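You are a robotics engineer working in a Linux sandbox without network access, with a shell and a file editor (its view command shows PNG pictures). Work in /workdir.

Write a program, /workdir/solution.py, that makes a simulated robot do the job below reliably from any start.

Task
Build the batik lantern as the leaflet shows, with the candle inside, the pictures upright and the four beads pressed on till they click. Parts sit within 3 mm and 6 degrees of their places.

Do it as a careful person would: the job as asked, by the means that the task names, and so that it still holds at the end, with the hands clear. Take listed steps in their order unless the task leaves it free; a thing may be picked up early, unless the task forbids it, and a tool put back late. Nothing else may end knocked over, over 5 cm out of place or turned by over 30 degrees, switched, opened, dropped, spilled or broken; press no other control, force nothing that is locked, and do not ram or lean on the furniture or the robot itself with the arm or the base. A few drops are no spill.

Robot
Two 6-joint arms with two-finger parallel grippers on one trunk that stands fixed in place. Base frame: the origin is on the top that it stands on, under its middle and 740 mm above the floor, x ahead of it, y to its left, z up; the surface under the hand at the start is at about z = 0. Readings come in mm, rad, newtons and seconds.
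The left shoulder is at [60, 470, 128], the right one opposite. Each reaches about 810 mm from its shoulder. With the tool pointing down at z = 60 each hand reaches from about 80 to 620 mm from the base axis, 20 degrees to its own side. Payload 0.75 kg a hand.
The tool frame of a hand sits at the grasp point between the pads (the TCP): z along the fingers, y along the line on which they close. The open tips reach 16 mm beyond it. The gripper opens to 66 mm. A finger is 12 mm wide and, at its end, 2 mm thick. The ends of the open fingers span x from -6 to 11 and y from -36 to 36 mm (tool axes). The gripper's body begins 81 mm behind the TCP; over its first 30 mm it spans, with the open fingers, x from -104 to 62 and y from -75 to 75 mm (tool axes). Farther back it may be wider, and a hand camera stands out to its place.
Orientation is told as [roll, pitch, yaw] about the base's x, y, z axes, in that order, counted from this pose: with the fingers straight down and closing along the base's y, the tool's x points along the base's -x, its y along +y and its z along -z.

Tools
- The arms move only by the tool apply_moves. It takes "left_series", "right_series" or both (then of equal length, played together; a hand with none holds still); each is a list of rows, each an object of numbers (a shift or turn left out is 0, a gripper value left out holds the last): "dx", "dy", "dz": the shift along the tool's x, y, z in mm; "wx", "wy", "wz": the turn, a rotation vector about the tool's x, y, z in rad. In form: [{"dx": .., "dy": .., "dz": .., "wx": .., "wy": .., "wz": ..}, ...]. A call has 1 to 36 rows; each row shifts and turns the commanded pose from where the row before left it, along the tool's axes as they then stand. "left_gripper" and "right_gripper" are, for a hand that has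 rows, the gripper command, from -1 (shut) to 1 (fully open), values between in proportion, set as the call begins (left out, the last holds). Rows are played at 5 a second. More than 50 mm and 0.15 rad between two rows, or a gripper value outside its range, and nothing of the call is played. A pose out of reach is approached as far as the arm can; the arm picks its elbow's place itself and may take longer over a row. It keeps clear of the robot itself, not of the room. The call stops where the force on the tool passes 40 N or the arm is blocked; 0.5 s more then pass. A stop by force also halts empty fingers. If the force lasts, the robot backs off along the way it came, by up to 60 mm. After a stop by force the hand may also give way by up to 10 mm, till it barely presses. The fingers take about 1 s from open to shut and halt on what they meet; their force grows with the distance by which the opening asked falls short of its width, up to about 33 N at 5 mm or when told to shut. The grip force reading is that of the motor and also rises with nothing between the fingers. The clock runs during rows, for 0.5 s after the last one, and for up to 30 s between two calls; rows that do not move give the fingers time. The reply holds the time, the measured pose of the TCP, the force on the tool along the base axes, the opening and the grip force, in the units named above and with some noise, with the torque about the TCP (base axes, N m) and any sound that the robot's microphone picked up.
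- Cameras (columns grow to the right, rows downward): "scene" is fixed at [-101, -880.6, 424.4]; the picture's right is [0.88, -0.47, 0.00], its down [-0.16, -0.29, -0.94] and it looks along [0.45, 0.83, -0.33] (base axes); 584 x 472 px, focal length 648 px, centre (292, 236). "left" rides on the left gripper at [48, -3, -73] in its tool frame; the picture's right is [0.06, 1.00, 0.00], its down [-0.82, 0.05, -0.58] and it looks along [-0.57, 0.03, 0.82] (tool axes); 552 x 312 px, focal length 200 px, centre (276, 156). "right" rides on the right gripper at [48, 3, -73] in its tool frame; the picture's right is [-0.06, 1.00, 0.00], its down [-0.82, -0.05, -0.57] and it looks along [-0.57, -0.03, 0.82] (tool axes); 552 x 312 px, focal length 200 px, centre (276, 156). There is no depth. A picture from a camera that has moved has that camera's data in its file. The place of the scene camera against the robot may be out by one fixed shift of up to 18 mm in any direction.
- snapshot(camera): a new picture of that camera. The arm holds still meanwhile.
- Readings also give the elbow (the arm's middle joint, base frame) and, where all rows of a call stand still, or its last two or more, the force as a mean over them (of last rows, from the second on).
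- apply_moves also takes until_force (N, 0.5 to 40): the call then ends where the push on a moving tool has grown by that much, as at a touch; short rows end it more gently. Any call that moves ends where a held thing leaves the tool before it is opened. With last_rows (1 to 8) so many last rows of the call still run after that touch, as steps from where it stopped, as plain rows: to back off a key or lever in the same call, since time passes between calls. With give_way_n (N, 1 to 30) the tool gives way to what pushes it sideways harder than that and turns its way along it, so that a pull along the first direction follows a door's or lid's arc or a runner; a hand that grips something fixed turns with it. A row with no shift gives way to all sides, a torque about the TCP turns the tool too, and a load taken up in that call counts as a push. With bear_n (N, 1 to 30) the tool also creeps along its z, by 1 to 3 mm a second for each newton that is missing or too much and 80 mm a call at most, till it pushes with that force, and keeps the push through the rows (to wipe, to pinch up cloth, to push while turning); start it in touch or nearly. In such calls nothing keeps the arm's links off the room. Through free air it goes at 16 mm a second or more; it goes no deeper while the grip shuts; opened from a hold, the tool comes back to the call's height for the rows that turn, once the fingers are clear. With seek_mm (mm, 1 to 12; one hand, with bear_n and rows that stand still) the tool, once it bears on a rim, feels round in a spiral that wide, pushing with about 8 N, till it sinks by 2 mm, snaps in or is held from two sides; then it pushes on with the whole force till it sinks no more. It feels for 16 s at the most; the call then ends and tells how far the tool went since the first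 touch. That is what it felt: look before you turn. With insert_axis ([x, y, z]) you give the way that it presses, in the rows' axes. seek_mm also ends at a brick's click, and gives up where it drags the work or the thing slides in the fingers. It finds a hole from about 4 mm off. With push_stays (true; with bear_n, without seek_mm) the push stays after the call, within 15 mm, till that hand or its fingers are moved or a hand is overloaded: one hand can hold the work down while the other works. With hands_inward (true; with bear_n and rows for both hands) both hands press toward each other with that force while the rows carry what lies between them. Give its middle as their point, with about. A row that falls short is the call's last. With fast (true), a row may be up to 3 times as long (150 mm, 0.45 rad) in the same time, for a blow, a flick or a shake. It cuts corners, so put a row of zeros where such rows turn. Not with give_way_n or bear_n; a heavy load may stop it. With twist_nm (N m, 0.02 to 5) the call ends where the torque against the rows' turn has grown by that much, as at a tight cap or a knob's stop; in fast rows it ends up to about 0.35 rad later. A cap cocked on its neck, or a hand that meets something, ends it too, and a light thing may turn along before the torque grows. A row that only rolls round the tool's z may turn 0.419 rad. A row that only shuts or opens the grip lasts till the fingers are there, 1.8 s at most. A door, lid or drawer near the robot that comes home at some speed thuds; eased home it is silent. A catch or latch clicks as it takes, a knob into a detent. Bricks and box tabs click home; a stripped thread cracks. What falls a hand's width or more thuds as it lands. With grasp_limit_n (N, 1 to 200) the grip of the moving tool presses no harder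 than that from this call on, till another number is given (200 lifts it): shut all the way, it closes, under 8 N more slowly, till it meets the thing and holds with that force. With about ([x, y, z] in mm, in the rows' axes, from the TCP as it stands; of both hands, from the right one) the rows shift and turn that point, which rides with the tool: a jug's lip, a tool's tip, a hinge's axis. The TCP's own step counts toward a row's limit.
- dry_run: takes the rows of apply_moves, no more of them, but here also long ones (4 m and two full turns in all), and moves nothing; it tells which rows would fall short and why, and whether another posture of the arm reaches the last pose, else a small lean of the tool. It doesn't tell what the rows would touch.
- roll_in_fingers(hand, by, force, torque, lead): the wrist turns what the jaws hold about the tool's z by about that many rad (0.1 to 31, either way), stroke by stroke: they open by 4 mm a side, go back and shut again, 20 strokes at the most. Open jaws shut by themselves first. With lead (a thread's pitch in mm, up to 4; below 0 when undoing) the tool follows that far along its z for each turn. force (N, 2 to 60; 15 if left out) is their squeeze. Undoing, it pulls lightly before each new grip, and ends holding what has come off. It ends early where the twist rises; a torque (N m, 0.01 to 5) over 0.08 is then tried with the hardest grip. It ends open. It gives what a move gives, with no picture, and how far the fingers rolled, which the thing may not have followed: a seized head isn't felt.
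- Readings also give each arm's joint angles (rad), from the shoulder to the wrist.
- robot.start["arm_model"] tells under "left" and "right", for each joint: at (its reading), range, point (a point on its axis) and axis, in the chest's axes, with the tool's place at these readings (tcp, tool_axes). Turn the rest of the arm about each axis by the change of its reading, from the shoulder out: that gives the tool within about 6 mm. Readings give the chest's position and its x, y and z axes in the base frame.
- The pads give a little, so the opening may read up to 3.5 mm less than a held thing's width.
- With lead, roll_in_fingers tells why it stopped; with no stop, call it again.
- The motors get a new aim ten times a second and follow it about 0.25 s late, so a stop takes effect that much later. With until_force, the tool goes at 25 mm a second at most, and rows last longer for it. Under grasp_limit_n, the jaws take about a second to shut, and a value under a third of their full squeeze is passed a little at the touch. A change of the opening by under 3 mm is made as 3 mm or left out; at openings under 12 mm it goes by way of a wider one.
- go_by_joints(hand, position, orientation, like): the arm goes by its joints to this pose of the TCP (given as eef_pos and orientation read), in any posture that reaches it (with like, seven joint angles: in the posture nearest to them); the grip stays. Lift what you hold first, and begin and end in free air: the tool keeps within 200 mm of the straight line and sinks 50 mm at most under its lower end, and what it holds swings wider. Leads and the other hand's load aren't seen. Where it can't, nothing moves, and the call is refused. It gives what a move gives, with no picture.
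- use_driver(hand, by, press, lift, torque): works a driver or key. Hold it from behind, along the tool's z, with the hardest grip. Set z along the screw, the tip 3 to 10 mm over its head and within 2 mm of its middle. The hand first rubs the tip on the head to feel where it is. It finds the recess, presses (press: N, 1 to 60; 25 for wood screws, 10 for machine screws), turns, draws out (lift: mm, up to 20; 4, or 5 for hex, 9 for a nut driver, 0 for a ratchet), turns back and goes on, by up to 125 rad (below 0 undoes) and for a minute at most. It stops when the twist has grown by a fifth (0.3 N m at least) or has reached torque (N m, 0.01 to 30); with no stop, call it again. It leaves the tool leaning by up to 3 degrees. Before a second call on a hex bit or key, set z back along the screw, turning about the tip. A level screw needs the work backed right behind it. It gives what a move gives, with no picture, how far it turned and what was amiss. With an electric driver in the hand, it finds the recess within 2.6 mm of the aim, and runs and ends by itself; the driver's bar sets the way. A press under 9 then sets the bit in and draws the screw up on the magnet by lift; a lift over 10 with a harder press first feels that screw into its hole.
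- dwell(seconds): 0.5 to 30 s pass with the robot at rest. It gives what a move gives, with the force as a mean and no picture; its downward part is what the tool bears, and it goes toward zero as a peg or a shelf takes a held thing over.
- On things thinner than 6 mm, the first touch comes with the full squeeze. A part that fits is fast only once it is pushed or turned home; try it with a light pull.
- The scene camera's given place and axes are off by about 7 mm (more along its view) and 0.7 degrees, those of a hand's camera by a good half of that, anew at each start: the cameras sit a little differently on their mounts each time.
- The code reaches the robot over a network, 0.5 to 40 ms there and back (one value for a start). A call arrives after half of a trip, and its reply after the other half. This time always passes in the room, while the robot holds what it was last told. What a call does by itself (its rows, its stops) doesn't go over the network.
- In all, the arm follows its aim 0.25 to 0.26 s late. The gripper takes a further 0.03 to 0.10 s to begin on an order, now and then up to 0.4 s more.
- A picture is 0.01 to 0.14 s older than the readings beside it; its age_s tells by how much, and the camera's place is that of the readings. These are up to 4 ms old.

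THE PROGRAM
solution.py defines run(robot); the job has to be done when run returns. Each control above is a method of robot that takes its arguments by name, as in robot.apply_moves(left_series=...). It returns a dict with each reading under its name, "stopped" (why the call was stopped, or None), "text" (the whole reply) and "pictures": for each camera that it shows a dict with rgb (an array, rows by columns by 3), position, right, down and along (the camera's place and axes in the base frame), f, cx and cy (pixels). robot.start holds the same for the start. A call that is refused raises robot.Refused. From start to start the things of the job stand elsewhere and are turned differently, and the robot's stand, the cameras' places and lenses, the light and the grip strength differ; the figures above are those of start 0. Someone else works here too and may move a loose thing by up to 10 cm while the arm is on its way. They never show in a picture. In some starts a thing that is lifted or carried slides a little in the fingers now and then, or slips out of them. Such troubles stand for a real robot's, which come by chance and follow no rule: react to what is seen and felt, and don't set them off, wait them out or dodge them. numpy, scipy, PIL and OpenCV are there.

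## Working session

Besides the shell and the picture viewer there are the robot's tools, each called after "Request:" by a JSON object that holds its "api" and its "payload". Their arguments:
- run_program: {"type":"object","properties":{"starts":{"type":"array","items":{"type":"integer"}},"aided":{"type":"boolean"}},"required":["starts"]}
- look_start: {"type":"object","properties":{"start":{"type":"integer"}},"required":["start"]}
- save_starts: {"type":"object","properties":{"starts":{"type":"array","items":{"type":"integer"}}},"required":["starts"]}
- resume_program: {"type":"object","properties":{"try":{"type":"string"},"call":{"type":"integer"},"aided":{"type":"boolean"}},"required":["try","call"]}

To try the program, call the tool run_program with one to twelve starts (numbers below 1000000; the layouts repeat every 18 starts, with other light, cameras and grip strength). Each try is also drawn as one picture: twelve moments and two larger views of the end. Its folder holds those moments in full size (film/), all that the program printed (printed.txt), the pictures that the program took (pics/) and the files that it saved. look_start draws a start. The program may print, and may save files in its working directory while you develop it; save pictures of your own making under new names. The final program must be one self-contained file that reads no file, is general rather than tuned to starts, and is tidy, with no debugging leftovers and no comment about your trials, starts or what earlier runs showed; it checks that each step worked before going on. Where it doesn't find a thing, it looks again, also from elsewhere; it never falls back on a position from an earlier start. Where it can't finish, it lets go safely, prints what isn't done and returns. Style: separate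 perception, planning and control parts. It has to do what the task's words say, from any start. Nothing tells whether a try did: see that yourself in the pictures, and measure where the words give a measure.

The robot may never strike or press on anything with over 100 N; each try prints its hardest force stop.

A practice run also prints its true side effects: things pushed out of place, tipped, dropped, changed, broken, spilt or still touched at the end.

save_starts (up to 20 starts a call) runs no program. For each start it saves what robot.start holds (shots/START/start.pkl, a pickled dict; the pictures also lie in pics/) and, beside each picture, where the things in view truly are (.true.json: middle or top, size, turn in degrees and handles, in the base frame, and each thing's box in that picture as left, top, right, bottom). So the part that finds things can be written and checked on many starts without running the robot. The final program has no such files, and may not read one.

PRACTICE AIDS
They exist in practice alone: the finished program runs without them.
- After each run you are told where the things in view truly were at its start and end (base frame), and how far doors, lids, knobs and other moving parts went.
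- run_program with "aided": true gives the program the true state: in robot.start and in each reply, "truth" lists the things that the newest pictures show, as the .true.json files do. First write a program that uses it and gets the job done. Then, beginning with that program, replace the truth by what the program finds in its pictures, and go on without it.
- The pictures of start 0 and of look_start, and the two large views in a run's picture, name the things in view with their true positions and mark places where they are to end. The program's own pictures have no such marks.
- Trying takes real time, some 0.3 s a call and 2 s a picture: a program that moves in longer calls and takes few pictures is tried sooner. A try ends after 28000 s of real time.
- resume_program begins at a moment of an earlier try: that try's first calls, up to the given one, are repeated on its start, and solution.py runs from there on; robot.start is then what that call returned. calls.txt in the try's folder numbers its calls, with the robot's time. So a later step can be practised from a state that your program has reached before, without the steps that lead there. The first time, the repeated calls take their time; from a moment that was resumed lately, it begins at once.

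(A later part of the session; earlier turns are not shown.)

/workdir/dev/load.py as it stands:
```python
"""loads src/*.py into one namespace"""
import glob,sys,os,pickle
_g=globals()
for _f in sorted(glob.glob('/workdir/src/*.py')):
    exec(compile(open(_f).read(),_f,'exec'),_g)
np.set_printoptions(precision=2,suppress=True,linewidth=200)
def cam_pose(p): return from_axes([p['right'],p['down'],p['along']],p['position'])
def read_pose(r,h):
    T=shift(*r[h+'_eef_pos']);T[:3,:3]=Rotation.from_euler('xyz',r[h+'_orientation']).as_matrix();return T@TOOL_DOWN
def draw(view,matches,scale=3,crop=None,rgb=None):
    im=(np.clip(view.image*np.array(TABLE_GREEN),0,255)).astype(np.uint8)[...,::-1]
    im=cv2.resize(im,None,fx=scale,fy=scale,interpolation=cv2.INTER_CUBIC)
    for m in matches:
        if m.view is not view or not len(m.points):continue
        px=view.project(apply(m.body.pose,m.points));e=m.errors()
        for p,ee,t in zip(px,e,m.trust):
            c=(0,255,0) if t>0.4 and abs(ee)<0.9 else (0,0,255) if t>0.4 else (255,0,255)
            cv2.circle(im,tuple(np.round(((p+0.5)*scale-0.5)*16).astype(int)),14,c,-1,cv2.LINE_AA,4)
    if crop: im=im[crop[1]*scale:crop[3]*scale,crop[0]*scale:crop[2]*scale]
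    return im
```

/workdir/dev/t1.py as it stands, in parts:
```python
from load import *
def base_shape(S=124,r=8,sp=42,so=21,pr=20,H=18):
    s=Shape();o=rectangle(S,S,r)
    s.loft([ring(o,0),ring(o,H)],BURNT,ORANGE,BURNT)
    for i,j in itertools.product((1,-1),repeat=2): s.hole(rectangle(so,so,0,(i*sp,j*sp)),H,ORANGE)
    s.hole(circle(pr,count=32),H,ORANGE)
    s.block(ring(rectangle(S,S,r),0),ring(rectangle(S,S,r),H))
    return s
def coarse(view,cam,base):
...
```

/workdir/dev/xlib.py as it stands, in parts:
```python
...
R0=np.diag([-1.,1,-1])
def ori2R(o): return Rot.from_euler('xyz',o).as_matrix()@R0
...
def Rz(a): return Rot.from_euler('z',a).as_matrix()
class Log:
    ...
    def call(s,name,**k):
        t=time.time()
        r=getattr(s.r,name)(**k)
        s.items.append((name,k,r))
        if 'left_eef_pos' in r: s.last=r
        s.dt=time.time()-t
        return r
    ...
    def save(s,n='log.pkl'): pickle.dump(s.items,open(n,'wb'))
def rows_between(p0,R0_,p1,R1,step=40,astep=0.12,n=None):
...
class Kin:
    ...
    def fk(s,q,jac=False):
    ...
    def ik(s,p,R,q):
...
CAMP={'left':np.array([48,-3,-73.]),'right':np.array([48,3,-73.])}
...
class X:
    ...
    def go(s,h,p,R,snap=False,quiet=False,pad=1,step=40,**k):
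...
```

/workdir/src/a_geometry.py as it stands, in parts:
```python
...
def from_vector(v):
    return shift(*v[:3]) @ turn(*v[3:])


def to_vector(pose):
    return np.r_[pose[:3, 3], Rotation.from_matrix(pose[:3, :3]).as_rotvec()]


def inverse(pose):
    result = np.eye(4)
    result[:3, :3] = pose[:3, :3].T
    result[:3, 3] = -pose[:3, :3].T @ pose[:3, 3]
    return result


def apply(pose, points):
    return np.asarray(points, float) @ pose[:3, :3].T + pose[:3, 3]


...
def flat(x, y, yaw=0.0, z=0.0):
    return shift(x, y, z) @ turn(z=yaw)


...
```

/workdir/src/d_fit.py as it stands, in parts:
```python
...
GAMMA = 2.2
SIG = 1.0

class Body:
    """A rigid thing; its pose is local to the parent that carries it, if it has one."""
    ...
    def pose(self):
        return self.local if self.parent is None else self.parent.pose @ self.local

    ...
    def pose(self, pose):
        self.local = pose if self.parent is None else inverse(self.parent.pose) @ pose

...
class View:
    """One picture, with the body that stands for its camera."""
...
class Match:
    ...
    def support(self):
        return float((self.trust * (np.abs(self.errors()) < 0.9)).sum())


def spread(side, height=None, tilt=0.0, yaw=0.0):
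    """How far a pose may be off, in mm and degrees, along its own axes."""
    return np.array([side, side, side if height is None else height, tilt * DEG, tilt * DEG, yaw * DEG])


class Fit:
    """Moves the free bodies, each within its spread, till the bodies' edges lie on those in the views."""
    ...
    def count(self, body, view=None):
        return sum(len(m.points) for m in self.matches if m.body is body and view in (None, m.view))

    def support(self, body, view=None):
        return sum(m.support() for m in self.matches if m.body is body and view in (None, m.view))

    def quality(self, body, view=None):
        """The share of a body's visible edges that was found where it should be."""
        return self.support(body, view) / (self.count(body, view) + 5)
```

```bash
cd /workdir/dev; sed -i 's/^SIG = 1.0/SIG = 1.2/' ../src/d_fit.py; sed -i 's/so=21,pr=20/so=20.5,pr=19.5/' t1.py; cat > t4.py <<'E'
from load import *
from t1 import *
from xlib import Kin
import time
st,rec=pickle.load(open('../runs/006_start1/rec.pkl','rb'))
np.set_printoptions(precision=1)
for h in('right',):
    K=Kin(st,h);R=[r for r in rec if r[0]==h]
    base=Body('base',base_shape(),flat(208,-10,5*DEG));corr=None
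    t0=time.time()
    for _,tag,q,r,s in R[:97]:
        p=s['pictures'][h];C=cam_pose(p)
        cam=Body('cam',None,C if corr is None else C@corr);v=View(p,cam)
        if corr is None:coarse(v,cam,base)
        f=Fit([v],[base],{cam:spread(20,20,5,5)},[base],(10,8,6,4,2.5,2) if corr is None else (4,2,2))
        if corr is None:
            corr=inverse(C)@cam.pose;M=inverse(read_pose(r,h))@C;print(to_vector(corr)/[1,1,1,DEG,DEG,DEG],f.quality(base),f.count(base))
            T0=cam.pose@inverse(M);R0=C@inverse(M);q0=q
        T=cam.pose@inverse(M);Rd=C@inverse(M)
        dt=T[:3,3]-T0[:3,3];dr=Rd[:3,3]-R0[:3,3]
        wt=to_vector(T@inverse(T0))[3:];wr=to_vector(Rd@inverse(R0))[3:]
        # error at a point 120mm beyond the tcp
        foot=lambda A:apply(A,[0,0,130])
        ef=(foot(T)-foot(T0))-(foot(Rd)-foot(R0))
        print(tag,'%4d'%((q-q0).sum()*1000),'read',dr,'true-read',dt-dr,(wt-wr)*1000,'foot',ef)
    print(time.time()-t0)
E
python3 t4.py
```

```text
[ 0.   5.1 -1.8  1.3 -1.4  2. ] 0.960576060540513 302
-1    0 read [0. 0. 0.] true-read [0. 0. 0.] [0. 0. 0.] foot [0. 0. 0.]
0    6 read [-0.5  0.2  0.1] true-read [ 0. -0. -0.] [-0.1  0.7 -0.3] foot [-0.1 -0.  -0. ]
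0   12 read [-3.2  1.2  0.1] true-read [0.6 0.1 0.1] [-1.5  2.2 -0.7] foot [ 0.3 -0.1  0.1]
0   18 read [-5.4  1.7  0.2] true-read [0.5 0.4 0. ] [-2.5  2.4 -1.1] foot [0.1 0.1 0. ]
0   24 read [-8.7  3.   0.3] true-read [ 0.4  0.  -0.1] [-1.3  1.8 -0.5] foot [ 0.1 -0.2 -0.1]
0   18 read [-7.8  2.3  0.3] true-read [ 0.4 -0.2  0.1] [ 0.1  1.4 -0.6] foot [ 0.2 -0.3  0.1]
0   12 read [-5.7  2.1  0.5] true-read [ 0.9  0.3 -0. ] [-2.4  3.4 -0.5] foot [ 0.4 -0.1  0. ]
0    6 read [-3.3  1.1  0.9] true-read [0.5 0.  0. ] [-0.1  1.6 -0.3] foot [ 0.3  0.  -0. ]
0    0 read [0.3 0.2 1.2] true-read [ 0.4  0.1 -0. ] [-1.1  2.3 -0.5] foot [ 0.1 -0.1  0. ]
0   -6 read [ 2.2 -0.5  1.2] true-read [ 0.3 -0.   0.1] [-0.1  0.8  0.1] foot [ 0.2 -0.   0.1]
0  -12 read [ 5.  -1.6  1.4] true-read [0.7 0.  0.1] [-0.6  1.7 -0.3] foot [ 0.5 -0.   0.1]
0  -18 read [ 7.6 -2.5  1.6] true-read [0.7 0.5 0.2] [-2.5  2.7 -0.5] foot [0.4 0.2 0.2]
0  -24 read [10.5 -3.3  2. ] true-read [0.6 0.1 0.1] [-2.1  2.   0.1] foot [ 0.3 -0.1  0.1]
0  -18 read [10.  -2.9  2.2] true-read [0.5 0.1 0.1] [-1.8  1.5 -0.3] foot [ 0.3 -0.   0.1]
0  -12 read [ 7.9 -2.   2.3] true-read [0.3 0.  0.1] [-0.7  0.2  0.3] foot [ 0.2 -0.   0.1]
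0   -6 read [ 5.  -0.6  2. ] true-read [ 0.5  0.2 -0.2] [-1.8  2.1 -0.5] foot [ 0.2 -0.  -0.2]
0    0 read [2.5 0.3 1.7] true-read [0.3 0.1 0. ] [-2.  -0.4 -0.6] foot [ 0.3 -0.2  0. ]
1    6 read [ 1.9 -0.   0.3] true-read [ 0.6 -0.1 -0. ] [ 0.   0.8 -1. ] foot [ 0.5 -0.1 -0. ]
1   12 read [ 1.8 -0.2  0.1] true-read [0.6 0.1 0.1] [-0.7  1.  -0.7] foot [ 0.5 -0.   0.1]
1   18 read [ 1.7 -0.1 -0.1] true-read [ 0.5 -0.1 -0. ] [-0.4 -0.2 -1. ] foot [ 0.5 -0.1 -0. ]
1   24 read [ 2.   0.2 -1.9] true-read [ 0.2  0.  -0.1] [-0.8  0.1 -0.4] foot [ 0.2 -0.1 -0.1]
1   18 read [ 1.5 -0.1 -2.9] true-read [ 0.5 -0.3  0.1] [-0.3  0.4 -0.3] foot [ 0.4 -0.4  0.1]
1   12 read [ 1.5 -0.6 -1.8] true-read [0.1 0.  0.2] [-0.3 -0.1  0.1] foot [ 0.1 -0.   0.2]
1    6 read [ 1.3 -0.3 -1.6] true-read [0.2 0.2 0.2] [-1.2  0.5 -0. ] foot [0.2 0.1 0.2]
1    0 read [ 0.7  0.3 -1.2] true-read [ 0.3 -0.2 -0. ] [0.8 0.1 0.2] foot [ 0.3 -0.  -0. ]
1   -6 read [ 0.   0.9 -0.9] true-read [0.7 0.1 0. ] [-1.   1.8 -0.2] foot [ 0.5 -0.   0. ]
1  -12 read [ 0.2  0.9 -0.7] true-read [ 0.6 -0.  -0. ] [-0.7  0.7 -0.3] foot [ 0.5 -0.1 -0. ]
1  -18 read [ 0.1  0.8 -0.5] true-read [ 0.7 -0.  -0. ] [-0.9  1.1 -0.3] foot [ 0.5 -0.1 -0. ]
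1  -24 read [0.2 0.2 2.6] true-read [ 0.5  0.1 -0. ] [-0.2  1.6 -0.2] foot [ 0.3  0.1 -0. ]
1  -18 read [0.4 0.4 2.8] true-read [ 0.2 -0.1 -0.2] [ 1. -0. -0.] foot [ 0.2  0.1 -0.2]
1  -12 read [0.9 0.3 2.7] true-read [ 0.3 -0.1  0.3] [ 0.2  0.5 -0.5] foot [ 0.2 -0.1  0.2]
1   -6 read [0.7 0.3 2.7] true-read [0.2 0.1 0.3] [-1.5  0.4 -0.6] foot [ 0.2 -0.1  0.3]
1    0 read [ 0.7 -0.1  2.9] true-read [ 0.1 -0.1  0.1] [-1.1  0.8 -0.4] foot [ 0.  -0.2  0.1]
2    6 read [ 0.7 -0.2  2.5] true-read [-0.1 -0.   0. ] [-1.2 -0.7 -0.2] foot [-0.  -0.2  0. ]
2   12 read [ 0.3 -1.3  0.1] true-read [ 0.  -0.2  0. ] [-0.2 -0.4 -0.4] foot [ 0.1 -0.2  0. ]
2   18 read [-0.  -2.2 -0.6] true-read [ 0.1 -0.4  0.3] [ 1.  -0.  -0.6] foot [ 0.1 -0.2  0.3]
2   24 read [-0.9 -3.9 -2.4] true-read [ 0.6  0.1 -0.1] [-0.7  1.3 -0.8] foot [ 0.4  0.  -0.1]
2   18 read [-1.2 -4.  -2.2] true-read [ 0.5  0.2 -0.1] [-1.6  1.  -0.3] foot [ 0.4 -0.  -0. ]
2   12 read [-0.9 -3.8 -1.4] true-read [0.4 0.  0.2] [-0.3  1.5 -0.1] foot [ 0.2 -0.   0.2]
2    6 read [ 0.  -2.8 -0.7] true-read [ 0.2 -0.1  0.2] [ 0.1  0.2 -0.4] foot [ 0.2 -0.1  0.2]
2    0 read [ 0.  -1.   1.8] true-read [ 0.5 -0.   0. ] [-0.6  1.2 -0.6] foot [ 0.3 -0.1  0. ]
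2   -6 read [1.3 0.7 3.7] true-read [ 0.1 -0.3 -0. ] [-0.2 -0.3 -0.5] foot [ 0.1 -0.3 -0. ]
2  -12 read [1.4 1.9 6.3] true-read [ 0.  -0.3  0.1] [-0.1 -0.1  0.1] foot [ 0.1 -0.3  0.1]
2  -18 read [2.6 3.9 8.1] true-read [0.2 0.1 0.1] [-2.6  0.9 -0.3] foot [ 0.1 -0.3  0.1]
2  -24 read [2.3 4.5 9.4] true-read [ 0.2 -0.2 -0. ] [-1.7 -0.6 -0.2] foot [ 0.3 -0.4 -0. ]
2  -18 read [2.3 4.5 9.4] true-read [ 0.4 -0.1  0. ] [-1.9 -0.  -0.3] foot [ 0.4 -0.3 -0. ]
2  -12 read [2.3 4.4 9.1] true-read [ 0.2 -0.2 -0.1] [-1.4 -0.8 -0.3] foot [ 0.3 -0.3 -0.1]
2   -6 read [2.3 3.8 8.7] true-read [ 0.4  0.2 -0. ] [-2.6  0.9 -0.1] foot [ 0.3 -0.1 -0.1]
2    0 read [1.4 1.9 4.7] true-read [ 0.3 -0.1  0.2] [-1.3 -0.3 -0.6] foot [ 0.3 -0.2  0.2]
3   15 read [-1.9  2.5  4.1] true-read [ 0.7 -0.3  0.2] [ 0.9  0.1 -0.4] foot [ 0.7 -0.1  0.3]
3   30 read [-3.3  1.9  3. ] true-read [0.5 0.2 0.1] [-0.7  1.9 -0.8] foot [0.2 0.2 0.1]
3   45 read [-7.5  2.3  3.1] true-read [0.9 0.3 0.2] [-1.4  3.1 -1. ] foot [0.5 0.2 0.3]
3   60 read [-10.5   3.4   3.1] true-read [1.1 0.5 0.3] [-2.9  3.5 -1.1] foot [0.6 0.2 0.5]
3   45 read [-7.9  3.   2.9] true-read [0.7 0.4 0.2] [-1.7  1.8 -0.9] foot [0.5 0.2 0.3]
3   30 read [-5.6  2.1  2.9] true-read [ 0.8 -0.1  0.1] [ 0.3  2.2 -0.3] foot [ 0.5 -0.   0.2]
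3   15 read [-2.8  1.1  2.9] true-read [ 0.5 -0.2  0.1] [ 0.3  2.2 -0.8] foot [ 0.2 -0.1  0.2]
3    0 read [-0.2 -0.4  2.3] true-read [ 0.3 -0.2  0. ] [ 0.1  0.1 -0.1] foot [ 0.3 -0.1  0. ]
3  -15 read [ 2.6 -0.8  2.4] true-read [0.3 0.2 0. ] [-1.8  0.6 -0.6] foot [ 0.2 -0.   0. ]
3  -30 read [ 6.7 -1.7  2.5] true-read [ 0.6  0.1 -0. ] [-2.4  3.3 -0.5] foot [ 0.2 -0.2 -0.1]
3  -45 read [ 9.  -2.7  3. ] true-read [ 0.5  0.  -0.2] [-2.6  2.6 -0.1] foot [ 0.2 -0.3 -0.4]
3  -60 read [11.6 -3.3  3.1] true-read [ 0.5  0.2 -0.2] [-2.   3.  -0.1] foot [ 0.1 -0.1 -0.4]
3  -45 read [ 9.6 -2.5  3.2] true-read [ 0.6  0.1 -0.4] [-2.3  3.5 -0.6] foot [ 0.1 -0.2 -0.5]
3  -30 read [ 7.8 -1.9  2.8] true-read [ 0.3  0.1 -0.2] [-1.9  2.4 -0.1] foot [-0.  -0.2 -0.3]
3  -15 read [ 4.  -0.7  2.4] true-read [ 0.3  0.2 -0.1] [-2.4  1.1 -0.7] foot [ 0.1 -0.2 -0.1]
3    0 read [ 2.1 -0.8  0.4] true-read [0.1 0.2 0. ] [-0.7  0.4 -0.8] foot [ 0.   0.1 -0. ]
4   14 read [ 1.  -3.1  0.5] true-read [ 0.1  0.1 -0.1] [-0.4 -0.6 -0. ] foot [ 0.2  0.  -0.1]
4   30 read [-0.2 -6.   0.6] true-read [ 0.5  0.1 -0. ] [-1.3  2.2  0.1] foot [ 0.3 -0.  -0. ]
4   44 read [-1.  -8.5  0.6] true-read [0.2 0.1 0. ] [-0.7  0.6  0.3] foot [0.1 0.  0.1]
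4   60 read [ -2.  -11.3   1.1] true-read [ 0.2  0.3 -0.1] [-0.4  0.5  1. ] foot [ 0.1  0.2 -0.1]
4   44 read [ -2.1 -10.1   1.9] true-read [0.3 0.3 0. ] [-1.1  1.1  0.8] foot [0.1 0.2 0.1]
4   30 read [-1.5 -7.1  2.1] true-read [ 0.1  0.2 -0.1] [-0.4  0.9  0.3] foot [-0.   0.2 -0. ]
4   14 read [ 0.2 -3.4  1.8] true-read [ 0.  -0.1  0.2] [-0.1  0.8 -0.1] foot [-0.1 -0.1  0.2]
4    0 read [ 0.6 -0.2  2.5] true-read [ 0.1 -0.2  0.1] [-0.2  0.5 -0.3] foot [ 0.1 -0.2  0.1]
4  -14 read [1.6 1.4 2.8] true-read [ 0.4 -0.2  0. ] [-0.4  0.9 -0.3] foot [ 0.2 -0.2  0. ]
4  -30 read [2.5 6.1 2.6] true-read [ 0.1 -0.1  0.1] [-1.8 -0.8 -1.4] foot [ 0.2 -0.3  0.1]
4  -44 read [3.6 8.  2.5] true-read [0.6 0.1 0.1] [-2.3  1.4 -2. ] foot [ 0.4 -0.2  0.1]
4  -60 read [ 3.8 10.9  3.1] true-read [ 0.8 -0.4  0.2] [ 0.1  2.9 -2.2] foot [ 0.4 -0.4  0.2]
4  -44 read [3.8 8.2 3.3] true-read [0.4 0.  0. ] [-1.3  1.2 -1.2] foot [ 0.3 -0.2  0. ]
4  -30 read [3.  6.6 3.1] true-read [ 0.5  0.3 -0. ] [-3.2  0.7 -1.2] foot [ 0.5 -0.1 -0. ]
4  -14 read [2.4 4.3 2.2] true-read [ 0.1 -0.3 -0. ] [-0.4 -0.5 -1. ] foot [ 0.2 -0.3 -0. ]
4    0 read [0.9 0.3 1.8] true-read [0.4 0.1 0.3] [-1.2  0.3 -0.5] foot [ 0.3 -0.   0.3]
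5   14 read [ 0.9 -0.1  2.2] true-read [ 0.3 -0.2  0.1] [-1.6  0.9 -0.6] foot [ 0.2 -0.3  0.1]
5   30 read [ 1.8 -0.2  2.3] true-read [ 0.2 -0.2 -0. ] [-0.9  1.1 -0.2] foot [ 0.1 -0.2 -0. ]
5   44 read [1.6 0.1 2. ] true-read [ 0.2 -0.4  0.1] [-0.6  1.  -0.3] foot [ 0.1 -0.4  0.1]
5   60 read [ 1.3 -0.2  2.2] true-read [ 0.9 -0.2  0.1] [ 0.   4.8 -0.6] foot [ 0.2 -0.   0.1]
5   44 read [ 1.1 -0.   2.1] true-read [ 0.3  0.2 -0.1] [-2.5  1.3 -0.6] foot [ 0.2  0.  -0.1]
5   30 read [1.1 0.2 1.9] true-read [ 0.3 -0.1  0.1] [-1.7  0.3 -0.6] foot [ 0.2 -0.3  0.1]
5   14 read [1.  0.4 1.8] true-read [ 0.2 -0.1  0. ] [-1.4 -0.1 -0.6] foot [ 0.2 -0.2  0. ]
5    0 read [ 0.9 -0.2  2.3] true-read [ 0.2 -0.1 -0. ] [-0.2  0.6 -0.4] foot [ 0.1 -0.2 -0. ]
5  -14 read [ 0.4 -0.   2.3] true-read [ 0.4 -0.2  0. ] [ 0.8  0.  -0.3] foot [ 0.4 -0.1  0. ]
5  -30 read [1.5 0.4 1.8] true-read [0.2 0.3 0.1] [-1.4  0.1 -0.8] foot [0.2 0.  0.1]
5  -44 read [ 1.2 -0.2  1.9] true-read [0.3 0.2 0.1] [ 0.9  0.9 -0.2] foot [0.2 0.2 0. ]
5  -60 read [ 1.  -0.1  2. ] true-read [0.2 0.2 0.1] [-0.3  1.  -0.7] foot [0.1 0.  0.1]
5  -44 read [0.7 0.  2. ] true-read [ 0.1 -0.1 -0.1] [ 1.3 -1.  -0.4] foot [ 0.2 -0.  -0.1]
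5  -30 read [ 1.6 -0.2  1.9] true-read [0.3 0.5 0.1] [-1.8  0.7 -0.5] foot [0.2 0.2 0.1]
5  -14 read [ 1.5 -0.   1.7] true-read [0.3 0.  0.2] [ 0.1  1.7 -0.6] foot [ 0.1 -0.   0.2]
5    0 read [1.  0.3 1.8] true-read [ 0.2 -0.2 -0. ] [-0.1 -0.2 -0.8] foot [ 0.2 -0.2 -0. ]
2.8088204860687256
```

```bash
cd /workdir; cat > solution.py <<'E'
import sys,os
sys.path.insert(0,'/workdir/dev')
import numpy as np
from xlib import *
def run(robot):
    np.set_printoptions(precision=1,suppress=True,linewidth=200)
    x=X(robot);T=robot.start['truth'];L=x.L
    g=lambda n:[np.array(t['centre']) for t in T if t['name']==n]
    b=g('lantern base')[0]
    x.go('right',[250,-330,280],[0,0,0])
    rng=np.random.default_rng(0)
    for h in('left','right'):
        K=x.K[h];sg=1 if h=='left' else -1
        p=np.array([200,20*sg,170.]);R=ori2R([0,0,0])
        x.go(h,p+[0,0,60],R);x.go(h,p,R,pad=0)
        def err(): 
            P,RR=L.pose(h);return np.r_[P-p,1000*Rot.from_matrix(RR@R.T).as_rotvec()]
        def show(t): print(t,L.last['clock'],err(),np.array(L.last[h+'_contact_force']),np.array(L.last[h+'_joint angles'])[Kin.IDX]*1000)
        show('arr')
        for i in range(6): L.call('dwell',seconds=0.5);show('dwell')
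        for i in range(6): L.call('apply_moves',**{h+'_series':[{}]});show('null')
        for i in range(8):
            e=err();c,Rc=x.cmd[h]
            x.go(h,c-0.8*e[:3],Rot.from_rotvec(-0.8e-3*e[3:]).as_matrix()@Rc,quiet=True,pad=1);show('fix')
        for i in range(16):
            c,Rc=x.cmd[h];x.go(h,c-[0,0,2],Rc,quiet=True,pad=0);show('down')
        for i in range(14):
            c,Rc=x.cmd[h];x.go(h,c+[0,0,2],Rc,quiet=True,pad=0);show('up')
        n=0
        while n<36:
            sh=np.array([60,470*sg,0]);az=np.arctan2(*(b-sh)[1::-1])
            yaw=(az+rng.uniform(-2.4,2.4))
            tl=rng.uniform(0,0.9);ta=az+rng.uniform(-1,1)
            R=Rot.from_rotvec(tl*np.array([np.sin(ta),-np.cos(ta),0])).as_matrix()@Rz(yaw)@R0
            d=rng.uniform(100,220)
            p=b+[0,0,9]-R[:,2]*d+R[:,0]*rng.uniform(-10,20)
            q,ok=K.ik(p,R,x.q(h))
            if not ok or q[2]<0.35 or abs(q[5])>2.9 or abs(q[4])<0.3 or abs(q[3])>1.5 or p[2]<125 or p[0]<110 or p[0]>330:continue
            if len(rows_between(*x.cmd[h],p,R))>14:continue
            x.go(h,p,R,True,True,pad=3);n+=1
        x.go(h,[250,330*sg,300],[0,0,0])
    L.save()
E
```

```text
(no output)
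```

Request:
{"api": "run_program", "payload": {"starts": [17], "aided": true}}

```text
start 17: the program ran to its end; ended at 301 s after 251 calls; force stops 0; side effects: none; picture: runs/007_start17/film.png
truly, at the start (base frame, mm): lantern base middle [140.0, 95.0, 9.0], turned -81.0 degrees; battery candle middle [218.0, 425.0, 25.0], turned -149.0 degrees; grooved post middle [342.0, 475.0, 72.0], turned -78.0 degrees; grooved post middle [354.0, 421.0, 72.0], turned 12.0 degrees; grooved post middle [366.0, 368.0, 72.0], turned -78.0 degrees; grooved post middle [378.0, 314.0, 72.0], turned -168.0 degrees; flower pane middle [344.0, -121.0, 58.0], turned -87.0 degrees; flower pane middle [402.0, -219.0, 58.0], turned -87.0 degrees; fish pane middle [348.0, -221.0, 58.0], turned -87.0 degrees; fish pane middle [398.0, -119.0, 58.0], turned -87.0 degrees; lantern roof middle [210.0, -104.0, 22.0], turned 155.0 degrees; corner bead middle [196.0, 307.0, 9.0], turned -26.0 degrees; corner bead middle [353.0, 41.0, 9.0], turned -154.0 degrees; corner bead middle [304.0, 158.0, 9.0], turned -132.0 degrees; corner bead middle [303.0, 4.0, 9.0], turned -160.0 degrees; pane rack middle [373.0, -170.0, 12.0], turned -87.0 degrees
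truly, at the end (base frame, mm): lantern base middle [140.0, 95.0, 9.0], turned -81.0 degrees; battery candle middle [218.0, 425.0, 25.0], turned -149.0 degrees; grooved post middle [342.0, 475.0, 72.0], turned -78.0 degrees; grooved post middle [354.0, 421.0, 72.0], turned 12.0 degrees; grooved post middle [366.0, 368.0, 72.0], turned -78.0 degrees; grooved post middle [378.0, 314.0, 72.0], turned -168.0 degrees; flower pane middle [344.0, -121.0, 58.0], turned -87.0 degrees; flower pane middle [402.0, -219.0, 58.0], turned -87.0 degrees; fish pane middle [348.0, -221.0, 58.0], turned -87.0 degrees; fish pane middle [398.0, -119.0, 58.0], turned -87.0 degrees; lantern roof middle [210.0, -104.0, 22.0], turned 155.0 degrees; corner bead middle [196.0, 307.0, 9.0], turned -26.0 degrees; corner bead middle [353.0, 41.0, 9.0], turned -154.0 degrees; corner bead middle [304.0, 158.0, 9.0], turned -132.0 degrees; corner bead middle [303.0, 4.0, 9.0], turned -160.0 degrees; post rack middle [360.0, 394.0, 8.0], turned -78.0 degrees
 [  1.1   0.3 -10.6  11.   -2.   -4. ] [2.2 6.2 1.9] [1265.  396. 1251.    3. 1484. 1267.]
down 183.5 [  1.   -0.4 -12.6   9.   -0.   -4. ] [1.8 6.8 2. ] [1265.  396. 1258.    3. 1480. 1267.]
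down 184.3 [  0.8  -1.1 -14.6   7.   -0.   -2. ] [2.7 7.7 2. ] [1265.  394. 1265.    3. 1475. 1267.]
down 185.0 [  0.8  -1.  -16.    9.   -0.   -2. ] [2.2 7.9 1.1] [1265.  394. 1271.    3. 1468. 1267.]
down 185.7 [  0.7  -0.8 -17.7  11.   -2.   -2. ] [2.7 7.1 2.3] [1265.  394. 1276.    2. 1461. 1267.]
down 186.4 [  0.8  -0.4 -17.8  12.   -2.   -2. ] [2.5 6.1 0.6] [1265.  394. 1278.    2. 1457. 1267.]
down 187.2 [  0.8  -0.3 -19.7  14.   -2.   -2. ] [2.3 6.  1.3] [1267.  394. 1283.    2. 1450. 1267.]
down 187.9 [  0.5  -0.5 -21.5  14.   -4.   -2. ] [2.  6.1 2.4] [1267.  394. 1290.    2. 1443. 1267.]
down 188.6 [  0.7  -0.5 -23.5  16.   -4.   -2. ] [1.5 4.  1.9] [1267.  394. 1297.    2. 1436. 1267.]
down 189.3 [  0.9  -0.7 -25.4  16.   -4.   -2. ] [1.8 5.7 0.9] [1267.  394. 1304.    2. 1429. 1267.]
up 190.1 [  0.8  -0.7 -25.5  16.   -4.   -2. ] [1.2 0.9 0.7] [1267.  394. 1304.    2. 1428. 1267.]
up 190.8 [  0.4  -1.7 -24.6  10.   -2.   -2. ] [-2.3 -3.1 -2.5] [1267.  393. 1302.    2. 1438. 1267.]
up 191.5 [  0.2  -2.2 -23.5   7.   -0.   -2. ] [-0.4 -2.8 -3.3] [1267.  393. 1299.    2. 1443. 1267.]
up 192.2 [  0.1  -2.5 -22.8   5.   -0.   -2. ] [-0.6 -1.7 -2.8] [1267.  393. 1295.    2. 1447. 1267.]
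up 192.9 [  0.2  -2.6 -21.    5.   -0.   -2. ] [-0.6 -2.1 -3.1] [1267.  393. 1290.    2. 1454. 1267.]
up 193.7 [  0.2  -2.3 -19.2   5.   -0.   -2. ] [-0.3 -2.1 -1.9] [1267.  393. 1285.    2. 1459. 1267.]
up 194.4 [  0.2  -2.  -16.5   5.   -0.   -2. ] [-1.3 -2.5 -3.2] [1267.  393. 1276.    2. 1468. 1267.]
up 195.1 [  0.5  -1.6 -13.5   7.   -2.   -2. ] [-0.9 -3.  -3.3] [1267.  393. 1267.    2. 1477. 1267.]
up 195.8 [  0.5  -1.3 -11.5   9.   -2.   -2. ] [-1.2 -3.2 -2.1] [1267.  391. 1260.    2. 1482. 1267.]
up 196.6 [  0.4  -1.5 -11.1   7.   -2.   -2. ] [-0.1 -3.7 -3.3] [1267.  391. 1260.    2. 1484. 1267.]
up 197.3 [ 0.1 -1.7 -9.4  5.  -0.  -2. ] [-0.9 -2.6 -2.4] [1267.  391. 1255.    2. 1491. 1267.]
up 198.0 [ 0.3 -1.8 -7.1  5.  -0.  -2. ] [-0.7 -2.3 -3.1] [1267.  391. 1246.    2. 1499. 1267.]
up 198.7 [ 0.4 -1.8 -5.4  5.  -0.  -2. ] [-0.5 -2.3 -4.4] [1267.  391. 1241.    2. 1504. 1267.]
up 199.4 [ 0.6 -1.1 -2.   7.  -2.  -2. ] [-0.1 -3.8 -4.1] [1267.  391. 1230.    2. 1513. 1267.]
251 right [ 250. -330.  300.] -> [251.5, -329.0, 295.8] None False [ 0.6 -0.4  1.7  0.   1.8  0.6]
```

```bash
cd /workdir; sed -n 3,84p runs/007_start17/printed.txt | cut -c1-130
```

```text
3 left [200.  20. 170.] -> [201.6, 20.0, 170.4] None False [1.3 0.4 1.2 0.  1.5 1.3]
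arr 5.1 [ 1.6  0.   0.4  7.  -6.   2. ] [ 1.7 -3.4  2.5] [1269.  405. 1201.   -7. 1541. 1269.]
dwell 6.1 [ 1.5  0.4 -1.3  7.  -6.   0. ] [ 1.2 -4.4  1.8] [1269.  405. 1206.   -7. 1538. 1269.]
dwell 7.2 [ 1.4  0.4 -1.5  9.  -6.   0. ] [ 1.7 -2.   2.3] [1269.  405. 1208.   -7. 1538. 1269.]
dwell 8.2 [ 1.3  0.4 -1.6  9.  -6.   0. ] [ 0.5 -1.   0.7] [1269.  405. 1208.   -7. 1538. 1269.]
dwell 9.2 [ 1.2  0.4 -1.7  9.  -6.   0. ] [ 0.8 -0.7  0.8] [1269.  405. 1208.   -7. 1536. 1269.]
dwell 10.2 [ 1.2  0.4 -1.7  9.  -6.   0. ] [1.4 0.6 1.6] [1269.  405. 1208.   -7. 1536. 1269.]
dwell 11.2 [ 1.1  0.4 -1.8  9.  -6.   0. ] [ 0.6 -0.8  0.7] [1269.  405. 1208.   -7. 1536. 1269.]
null 12.0 [ 1.1  0.4 -1.8  9.  -6.   0. ] [ 0.2 -0.3  0.3] [1269.  405. 1208.   -7. 1536. 1269.]
null 12.7 [ 1.   0.3 -1.8  9.  -6.   0. ] [ 0.1 -0.9  0.7] [1271.  405. 1208.   -7. 1536. 1269.]
null 13.4 [ 1.   0.3 -1.8  9.  -6.   0. ] [ 0.3 -0.2  0. ] [1271.  405. 1208.   -7. 1536. 1269.]
null 14.1 [ 0.9  0.3 -1.8  9.  -6.   0. ] [ 0.6 -1.8  0.7] [1271.  405. 1208.   -7. 1536. 1269.]
null 14.8 [ 0.9  0.3 -1.9  9.  -6.   0. ] [-0.2 -0.6  0.7] [1271.  405. 1208.   -7. 1536. 1269.]
null 15.6 [ 0.9  0.3 -1.9  9.  -6.   0. ] [ 0.5  0.  -0.1] [1271.  405. 1208.   -7. 1536. 1269.]
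fix 16.5 [ 0.6  0.2 -1.9  9.  -4.   0. ] [ 0.6 -2.8  1.2] [1271.  405. 1208.   -5. 1536. 1269.]
fix 17.4 [-1.2 -0.3 -3.3  5.   5.  -0. ] [ 1.  -4.6  1.2] [1271.  403. 1213.    3. 1531. 1269.]
fix 18.3 [-0.5  0.  -2.7  4.   5.  -0. ] [-1.7  2.8 -2.4] [1269.  403. 1211.    3. 1532. 1267.]
fix 19.2 [ 0.3 -0.6 -2.6  2.   2.  -0. ] [ 1.3 -4.4  0.5] [1269.  403. 1211.    2. 1529. 1267.]
fix 20.2 [ 0.4 -0.6 -2.4  0.   2.   0. ] [ 0.9 -1.9 -2. ] [1269.  403. 1211.    2. 1529. 1267.]
fix 21.1 [-0.1  0.1 -2.   4.   2.  -0. ] [ 0.4 -0.6 -2.4] [1269.  403. 1211.    2. 1532. 1267.]
fix 22.0 [ 0.1  0.4 -1.1  5.   0.   0. ] [ 0.7 -4.4 -0.7] [1269.  401. 1210.    0. 1536. 1267.]
fix 22.9 [ 0.1  0.3 -0.7  4.   0.   0. ] [ 0.7 -1.1 -2.3] [1269.  401. 1210.    0. 1534. 1267.]
down 23.6 [ 0.2  0.3 -0.6  4.   0.   0. ] [-0.1 -3.2 -0.8] [1269.  401. 1208.    0. 1534. 1267.]
down 24.4 [ 0.5 -0.8 -0.4 -2.  -2.  -0. ] [ 1.6 -6.9  1.7] [1269.  401. 1208.    0. 1529. 1267.]
down 25.1 [ 0.7 -1.4 -1.7 -5.  -3.  -0. ] [ 3.6 -8.   2.6] [1269.  401. 1215.    0. 1520. 1267.]
down 25.8 [ 0.6 -1.7 -2.5 -7.  -3.  -0. ] [ 2.6 -7.2  1.3] [1269.  400. 1216.    0. 1517. 1267.]
down 26.6 [ 0.8 -1.8 -3.2 -9.  -3.  -0. ] [ 2.1 -6.9  2.7] [1269.  400. 1220.    0. 1511. 1267.]
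down 27.3 [ 0.7 -1.3 -6.1 -7.  -3.  -0. ] [ 2.5 -6.1  0.9] [1269.  400. 1229.    0. 1504. 1269.]
down 28.0 [ 0.7 -0.9 -8.5 -7.  -3.  -0. ] [ 1.8 -7.   2.2] [1269.  400. 1237.    0. 1496. 1269.]
down 28.7 [ 0.6 -1.1 -9.8 -9.  -3.  -0. ] [ 2.6 -6.7  0.7] [1269.  400. 1243.    0. 1491. 1269.]
down 29.4 [  0.7  -1.2 -11.5  -9.   -3.   -0. ] [ 2.6 -6.8  2.2] [1269.  400. 1248.    0. 1484. 1269.]
down 30.2 [  0.7  -0.9 -12.9  -9.   -3.   -0. ] [ 3.4 -5.9  2. ] [1269.  400. 1253.    0. 1478. 1269.]
down 30.9 [  0.5  -0.6 -15.7  -9.   -3.   -0. ] [ 1.4 -6.3  1.6] [1269.  398. 1264.    0. 1470. 1269.]
down 31.6 [  0.5  -0.7 -17.5  -9.   -5.   -0. ] [ 2.7 -6.4  1.2] [1269.  398. 1271.    0. 1463. 1269.]
down 32.3 [  0.3   0.6 -20.6  -7.   -3.   -0. ] [ 1.5 -6.7  1. ] [1269.  398. 1281.    0. 1456. 1269.]
down 33.1 [  0.3   0.8 -22.4  -7.   -3.   -0. ] [ 2.8 -6.7  1.2] [1269.  398. 1286.    0. 1449. 1269.]
down 33.8 [  0.4   0.4 -22.9  -9.   -5.   -0. ] [ 2.2 -6.3  1.4] [1269.  398. 1290.    0. 1445. 1269.]
down 34.5 [  0.5   0.  -23.2 -12.   -5.   -0. ] [ 1.7 -6.1  1.6] [1269.  398. 1292.    0. 1440. 1269.]
up 35.2 [  0.5   0.1 -23.2 -12.   -5.   -0. ] [ 1.5 -4.3  0.9] [1269.  398. 1292.    0. 1440. 1269.]
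up 35.9 [  0.4   0.5 -23.1 -10.   -5.   -0. ] [-0.1 -1.9 -1.8] [1269.  396. 1292.    0. 1442. 1269.]
up 36.7 [  0.2   1.3 -22.9  -7.   -4.   -0. ] [ 0.1 -2.  -0.9] [1269.  396. 1292.    0. 1445. 1269.]
up 37.4 [  0.1   2.  -22.8  -3.   -3.   -0. ] [-0.1  1.6 -2.7] [1269.  396. 1292.   -2. 1450. 1269.]
up 38.1 [  0.1   1.4 -20.3  -5.   -3.   -0. ] [-0.3  1.5 -3.4] [1269.  396. 1283.   -2. 1457. 1269.]
up 38.8 [  0.    1.6 -18.9  -3.   -3.   -0. ] [ 0.1  1.7 -3.2] [1269.  396. 1279.   -2. 1463. 1269.]
up 39.6 [  0.2   1.2 -15.7  -3.   -3.   -0. ] [ 0.8  1.7 -2.4] [1269.  394. 1269.   -2. 1473. 1269.]
up 40.3 [  0.3   0.6 -13.4  -5.   -3.   -0. ] [-1.   2.3 -3.2] [1269.  394. 1262.   -2. 1478. 1269.]
up 41.0 [  0.1   1.3 -12.2  -5.   -3.   -0. ] [ 0.1  0.8 -3.5] [1269.  394. 1258.   -2. 1484. 1269.]
up 41.7 [ 0.5  0.3 -8.6 -7.  -4.  -0. ] [-0.9  0.9 -2.7] [1269.  394. 1246.   -2. 1494. 1269.]
up 42.5 [ 0.2  0.4 -7.5 -7.  -4.  -0. ] [ 0.7  1.9 -3.3] [1269.  394. 1244.   -2. 1497. 1269.]
up 43.2 [ 0.2  0.6 -5.1 -5.  -4.  -0. ] [-1.4  1.7 -2.3] [1269.  394. 1236.   -2. 1506. 1269.]
up 43.9 [ 0.   0.7 -2.9 -5.  -4.  -0. ] [-1.2  2.  -2.9] [1269.  393. 1229.   -2. 1513. 1269.]
up 44.6 [  0.7  -0.4   1.1 -10.   -5.   -0. ] [-0.9  2.7 -2.4] [1269.  393. 1216.   -2. 1522. 1267.]
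126 left [250. 330. 300.] -> [248.6, 331.1, 301.8] None False [ 0.6 -0.4  1.7  0.   1.8  0.6]
127 right [200. -20. 230.] -> [200.7, -21.0, 233.3] None False [1.3 0.4 1.  0.  1.7 1.3]
128 right [200. -20. 170.] -> [201.3, -18.3, 168.1] None False [1.3 0.4 1.2 0.  1.5 1.3]
arr 159.9 [ 1.3  1.7 -1.9 -9.  -4.   4. ] [2.3 5.7 1.4] [1271.  414. 1194.   -5. 1543. 1265.]
dwell 160.9 [  1.1   1.4  -3.4 -11.   -4.    4. ] [2.3 6.1 1.7] [1271.  414. 1199.   -5. 1538. 1265.]
dwell 162.0 [  1.    1.3  -3.5 -11.   -4.    4. ] [2.1 4.5 2.6] [1271.  414. 1201.   -5. 1538. 1265.]
dwell 163.0 [  1.    1.2  -3.6 -12.   -3.    3. ] [1.7 5.2 0.6] [1271.  414. 1201.   -5. 1538. 1265.]
dwell 164.0 [  0.9   1.1  -3.7 -12.   -3.    3. ] [1.  3.8 1.6] [1271.  412. 1203.   -5. 1538. 1265.]
dwell 165.0 [  0.8   1.   -3.7 -12.   -3.    3. ] [1.5 3.4 0.3] [1271.  412. 1203.   -5. 1538. 1265.]
dwell 166.0 [  0.8   1.   -3.8 -12.   -3.    3. ] [0.7 4.9 0.7] [1271.  412. 1203.   -5. 1538. 1265.]
null 166.8 [  0.8   1.   -3.8 -12.   -3.    3. ] [1.  4.2 1.1] [1271.  412. 1203.   -5. 1538. 1265.]
null 167.5 [  0.7   0.9  -3.8 -12.   -3.    3. ] [0.6 3.7 0. ] [1271.  412. 1203.   -5. 1538. 1265.]
null 168.2 [  0.7   0.9  -3.8 -12.   -3.    3. ] [1.2 3.  1.7] [1271.  412. 1204.   -5. 1538. 1265.]
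null 168.9 [  0.7   0.9  -3.8 -12.   -3.    5. ] [0.9 2.7 0.4] [1271.  412. 1204.   -5. 1538. 1265.]
null 169.6 [  0.6   0.8  -3.8 -12.   -3.    5. ] [1.  3.6 0.7] [1271.  412. 1204.   -7. 1538. 1265.]
null 170.4 [  0.6   0.8  -3.8 -12.   -3.    5. ] [1.2 2.3 0.5] [1271.  412. 1204.   -7. 1538. 1265.]
fix 171.3 [  0.6   1.1  -4.  -11.   -4.   -0. ] [1.7 6.3 1.6] [1271.  412. 1204.   -5. 1534. 1271.]
fix 172.2 [-0.4  0.6 -3.6 -7.   2.  -2. ] [2.2 9.  1.7] [1271.  407. 1210.    0. 1532. 1272.]
fix 173.1 [-0.6  0.2 -0.2  0.   0.  -2. ] [2.6 8.9 1.1] [1271.  400. 1211.    0. 1532. 1272.]
fix 174.1 [-0.5  0.1 -0.1  0.   0.  -2. ] [2.1 7.1 1.8] [1271.  400. 1211.    0. 1532. 1272.]
fix 175.0 [-0.5 -0.1  0.   0.   0.  -2. ] [2.2 7.1 1.2] [1271.  398. 1211.    0. 1532. 1272.]
fix 175.9 [-0.2 -0.4  0.   0.   0.  -2. ] [ 1.1  4.6 -0.9] [1269.  398. 1211.    0. 1531. 1271.]
fix 176.8 [ 1.3 -0.1 -0.1  3.   3.   7. ] [1.8 6.6 0.6] [1264.  398. 1211.    5. 1529. 1257.]
fix 177.8 [ 1.1 -0.1  0.1  3.   2.  -3. ] [ 0.6  2.4 -1.2] [1265.  398. 1213.    3. 1529. 1267.]
down 178.5 [ 1.1  0.1  0.2  5.  -0.  -3. ] [1.8 4.4 1.1] [1265.  396. 1213.    3. 1527. 1267.]
down 179.2 [ 1.   0.8 -0.7  9.  -0.  -4. ] [2.4 7.3 2.6] [1265.  396. 1216.    3. 1520. 1267.]
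down 179.9 [ 1.5  0.4 -2.7  9.  -0.  -4. ] [3.1 8.3 1.8] [1265.  396. 1223.    3. 1513. 1267.]
down 180.6 [ 1.2  0.2 -5.   9.  -0.  -4. ] [3.  8.5 1.7] [1265.  396. 1232.    3. 1506. 1267.]
down 181.4 [ 0.9 -0.3 -7.6  7.  -0.  -4. ] [2.1 7.3 1.2] [1265.  396. 1241.    3. 1499. 1267.]
down 182.1 [  0.9  -0.5 -10.3   7.   -0.   -2. ] [2.8 7.9 2.1] [1265.  396. 1250.    3. 1491. 1267.]
```

```bash
cd /workdir/dev; cat > t5.py <<'E'
from load import *
from t1 import *
from xlib import Kin
L=pickle.load(open('../runs/007_start17/log.pkl','rb'));st=L[0][2]
D={'left':[],'right':[]}
base=Body('base',base_shape(),flat(140,95,9*DEG))
for i,(n,k,r) in enumerate(L):
    if n!='snapshot':continue
    h=k['camera'];p=r['pictures'][h];C=cam_pose(p);rd=L[i-1][2]
    cam=Body('cam',None,C);v=View(p,cam);coarse(v,cam,base)
    f=Fit([v],[base],{cam:spread(20,20,5,5)},[base],(10,8,6,4,2.5,2,2))
    if f.support(base)<120 or f.quality(base)<0.6:print('bad',i,f.count(base),f.quality(base));continue
    D[h].append((read_pose(rd,h),np.array(rd[h+'_joint angles'])[Kin.IDX],C,inverse(base.pose)@cam.pose,f.information))
pickle.dump((st,D),open('d007.pkl','wb'))
E
python3 t5.py; cat > t6.py <<'E'
from load import *
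from xlib import Kin
st,D=pickle.load(open('d007.pkl','rb'))
def joints(K,q):
    P,R,J=K.fk(q,True);return P,R,J
for h in D:
    K=Kin(st,h);d=D[h];print(h,len(d))
    M0=inverse(d[0][0])@d[0][2];print('given mount',to_vector(M0))
    pre=[]
    for T,q,C,V,I in d:
        P,R,J=K.fk(q,True)
        # gravity levers: torque of unit weights at elbow, wrist, hand
        Jv=J[:3];Jw=J[3:]
        lever=lambda X,upto:np.array([(Jv[:,j]+np.cross(Jw[:,j],X-P))[2] if j<upto else 0 for j in range(6)])/500
        W=P-R[:,2]*200;H=P-R[:,2]*110
        up=np.sin(q[1])*306/500
        pre.append((T,q,J,lever(W,3),lever(H,6),up,V,I,C))
    def model(x,mode):
        out=[];raw=[]
        B=flat(140+x[0],95+x[1],9*DEG+x[2]);M=from_vector(x[3:9])
        for T,q,J,lw,lh,up,V,I,C in pre:
            dq=x[9:15].copy()
            if mode>=1: dq+=x[15:21]*lh; dq[1]+=x[21]*up
            if mode>=2: dq+=x[22:28]*np.sin(q)+x[28:34]*np.cos(q)
            if mode>=3: dq+=x[34:40]*np.tanh(lh*30)
            P0,R0_=K.fk(q);P1,R1=K.fk(q+dq)
            A=np.eye(4);A[:3,:3]=R1@R0_.T;A[:3,3]=P1-A[:3,:3]@P0
            pred=A@C@inverse(M0)@M@M0
            e=to_vector(inverse(pred)@B@V);raw.append(e)
            cov=np.linalg.inv(I)*0.5+np.diag([.2,.2,.2,1e-3,1e-3,1e-3])**2
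            out.append(np.linalg.cholesky(np.linalg.inv(cov)).T@e)
        pr=np.r_[1,1,0.01,[4]*3,[0.01]*3,[0.05]*31]
        return np.r_[np.concatenate(out),x/pr],np.array(raw)
    for mode in(0,1,2,3):
        r=least_squares(lambda x:model(x,mode)[0],np.zeros(40),loss='soft_l1',x_scale=np.r_[1,1,0.01,[1]*3,[0.01]*34],max_nfev=15)
        x=r.x;raw=model(x,mode)[1]
        print('mode',mode,'rms',raw[:,:3].std(0),raw[:,3:].std(0)/DEG,'base',x[:2],x[2]/DEG,'mount',x[3:6],x[6:9]/DEG,'\n  off',x[9:15]/DEG,'comp',x[15:22]/DEG,'\n  harm',x[22:34]/DEG,'bl',x[34:]/DEG)
E
python3 t6.py
```

```text
bad 192 299 0.35467810379831416
bad 212 407 0.4610434967337303
left 36
given mount [ 48.12  -2.97 -72.5   -0.49  -0.46   1.46]
mode 0 rms [0.74 0.96 0.35] [0.24 0.16 0.07] base [-0.5   1.62] 1.5033903637391397 mount [ 2.19  0.08 -1.67] [-0.04  0.19  0.12] 
  off [-0.89 -0.25  0.06 -0.7   2.22 -0.97] comp [0. 0. 0. 0. 0. 0. 0.] 
  harm [0. 0. 0. 0. 0. 0. 0. 0. 0. 0. 0. 0.] bl [0. 0. 0. 0. 0. 0.]
mode 1 rms [0.63 0.91 0.28] [0.22 0.13 0.06] base [-0.53  2.34] 1.596771039882001 mount [ 2.26  0.11 -1.93] [-0.05  0.17  0.11] 
  off [-0.93 -1.56  1.59 -0.67  2.17 -0.94] comp [ 0.   -1.73  2.33 -0.26 -2.03  0.04 -1.42] 
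  harm [0. 0. 0. 0. 0. 0. 0. 0. 0. 0. 0. 0.] bl [0. 0. 0. 0. 0. 0.]
mode 2 rms [0.58 0.87 0.27] [0.2  0.12 0.06] base [-0.55  3.37] 1.5814123073895576 mount [ 2.3   0.13 -2.54] [-0.02  0.17  0.1 ] 
  off [-1.22 -1.79  1.73 -0.98  1.67 -1.04] comp [ 0.   -1.4   1.95 -9.35 -2.15  0.01 -0.36] 
  harm [ 0.24 -0.6  -0.1   1.45  0.45  0.03  0.1   0.37  0.19  0.31  0.1   0.01] bl [0. 0. 0. 0. 0. 0.]
mode 3 rms [0.58 0.87 0.27] [0.19 0.12 0.06] base [-0.54  3.47] 1.5873026731568924 mount [ 2.31  0.13 -2.53] [-0.02  0.17  0.09] 
  off [-1.25 -0.91  0.87 -1.46  1.6  -1.05] comp [-0.   -1.39  1.94 -8.69 -2.67  0.01 -0.36] 
  harm [ 0.27 -0.6  -0.09  1.68  0.51  0.03  0.1   0.38  0.2   0.79  0.13  0.01] bl [ 0.    0.91 -0.87 -0.1   0.04  0.15]
right 34
given mount [ 48.13   3.08 -72.62  -0.47  -0.5    1.58]
mode 0 rms [0.78 0.83 0.61] [0.17 0.14 0.13] base [ 0.03 -3.09] 0.7398527008730088 mount [-3.14  2.44  2.15] [ 0.01 -0.03  0.7 ] 
  off [ 2.23  0.53 -0.28 -6.11 -1.36 -3.68] comp [0. 0. 0. 0. 0. 0. 0.] 
  harm [0. 0. 0. 0. 0. 0. 0. 0. 0. 0. 0. 0.] bl [0. 0. 0. 0. 0. 0.]
mode 1 rms [0.77 0.83 0.57] [0.17 0.14 0.13] base [ 0.18 -2.97] 0.729823313842635 mount [-3.08  2.55  2.23] [ 0.01 -0.03 -1.17] 
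  off [ 2.22  1.05 -0.1  -6.1  -1.36 -1.81] comp [ 0.    0.61  0.34 -0.18 -0.65 -0.    0.38] 
  harm [0. 0. 0. 0. 0. 0. 0. 0. 0. 0. 0. 0.] bl [0. 0. 0. 0. 0. 0.]
mode 2 rms [0.7  0.74 0.5 ] [0.16 0.13 0.11] base [ 0.02 -2.48] 0.7245582577572743 mount [-3.09  2.48  0.53] [ 0.01 -0.02  0.19] 
  off [ 1.2   2.49 -1.02 -5.71 -0.93 -3.13] comp [-0.    0.13 -0.28 -1.65 -2.35  0.   -0.24] 
  harm [ 0.93 -0.4   0.49  0.14 -0.46 -0.    0.72 -1.48 -0.09 -0.39 -0.77 -0.04] bl [0. 0. 0. 0. 0. 0.]
mode 3 rms [0.68 0.91 0.68] [0.18 0.18 0.16] base [ 0.35 -1.09] 0.6399411962130438 mount [-3.2   2.72  0.46] [ 0.    0.04 -1.45] 
  off [ 1.05  0.39 -0.27 -3.18 -0.83 -1.5 ] comp [-0.   -0.19  0.16 -0.1   0.02  0.   -0.03] 
  harm [ 1.   -0.06 -0.16 -0.6  -0.52  0.01  0.67  0.21 -0.26 -2.84 -0.38 -0.14] bl [-0.   -0.39  0.27  0.07 -0.08  0.  ]
```

```bash
cd /workdir; cat > solution.py <<'E'
import sys,os
sys.path.insert(0,'/workdir/dev')
import numpy as np
from xlib import *
def run(robot):
    x=X(robot);T=robot.start['truth'];L=x.L
    g=lambda n:[np.array(t['centre']) for t in T if t['name']==n]
    x.go('right',[150,-330,230],[0,0,0]);x.go('left',[130,250,200],[0,0,0])
    for h in('left','right'):
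        for o in(0.5,0,-0.5,-1,1):
            L.call('apply_moves',**{h+'_series':[{}]*5,h+'_gripper':o});L.call('snapshot',camera=h);print(h,o,L.last[h+'_opening'])
    def aim(h,t,az,el,d,roll=0):
        dirn=np.array([np.cos(az)*np.cos(el),np.sin(az)*np.cos(el),-np.sin(el)])
        R=Rz(az)@ori2R([0,-(np.pi/2-el-0.2),0])
        return x.go(h,np.array(t)-dirn*d-R@CAMP[h],R,True,pad=3)
    # right camera looks at left fingers
    x.go('left',[180,60,150],[0,0,0])
    for yaw in(0,-np.pi/2):
      for o in(1,-1):
        x.go('left',[180,60,150],[0,0,yaw],left_gripper=o,pad=5)
        aim('right',[180,60,190],np.pi/2,0.15,230)
    x.go('right',[150,-330,230],[0,0,0])
    x.go('left',[130,250,230],[0,0,0],left_gripper=1)
    c=g('battery candle')[0]
    for az,el in((0,0.7),(-0.6,0.7),(-1,1.0)): aim('left',c,az,el,150)
    x.go('left',[130,250,230],[0,0,0])
    c=g('corner bead')[2]
    for az,el in((-1,0.8),(-0.6,1)): aim('left',c,az,el,135)
    x.go('left',[130,350,230],[0,0,0])
    c=g('lantern roof')[0]
    x.go('right',[100,-300,250],[0,0,1])
    for az,el in((1.3,0.6),(1.0,0.8),(0.7,1.1)): aim('right',c,az,el,170)
    c=np.mean(g('fish pane'),0)
    x.go('right',[150,-300,250],[0,0,0])
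    for az,el in((0.3,0.5),(0.6,0.6),(0.5,0.9)): aim('right',c,az,el,200)
    x.go('right',[150,-300,250],[0,0,0])
    c=np.mean(g('grooved post'),0)
    for az,el in((-0.1,0.4),(0.1,0.7)): aim('left',c,az,el,190)
    x.L.save()
E
```

```text
(no output)
```

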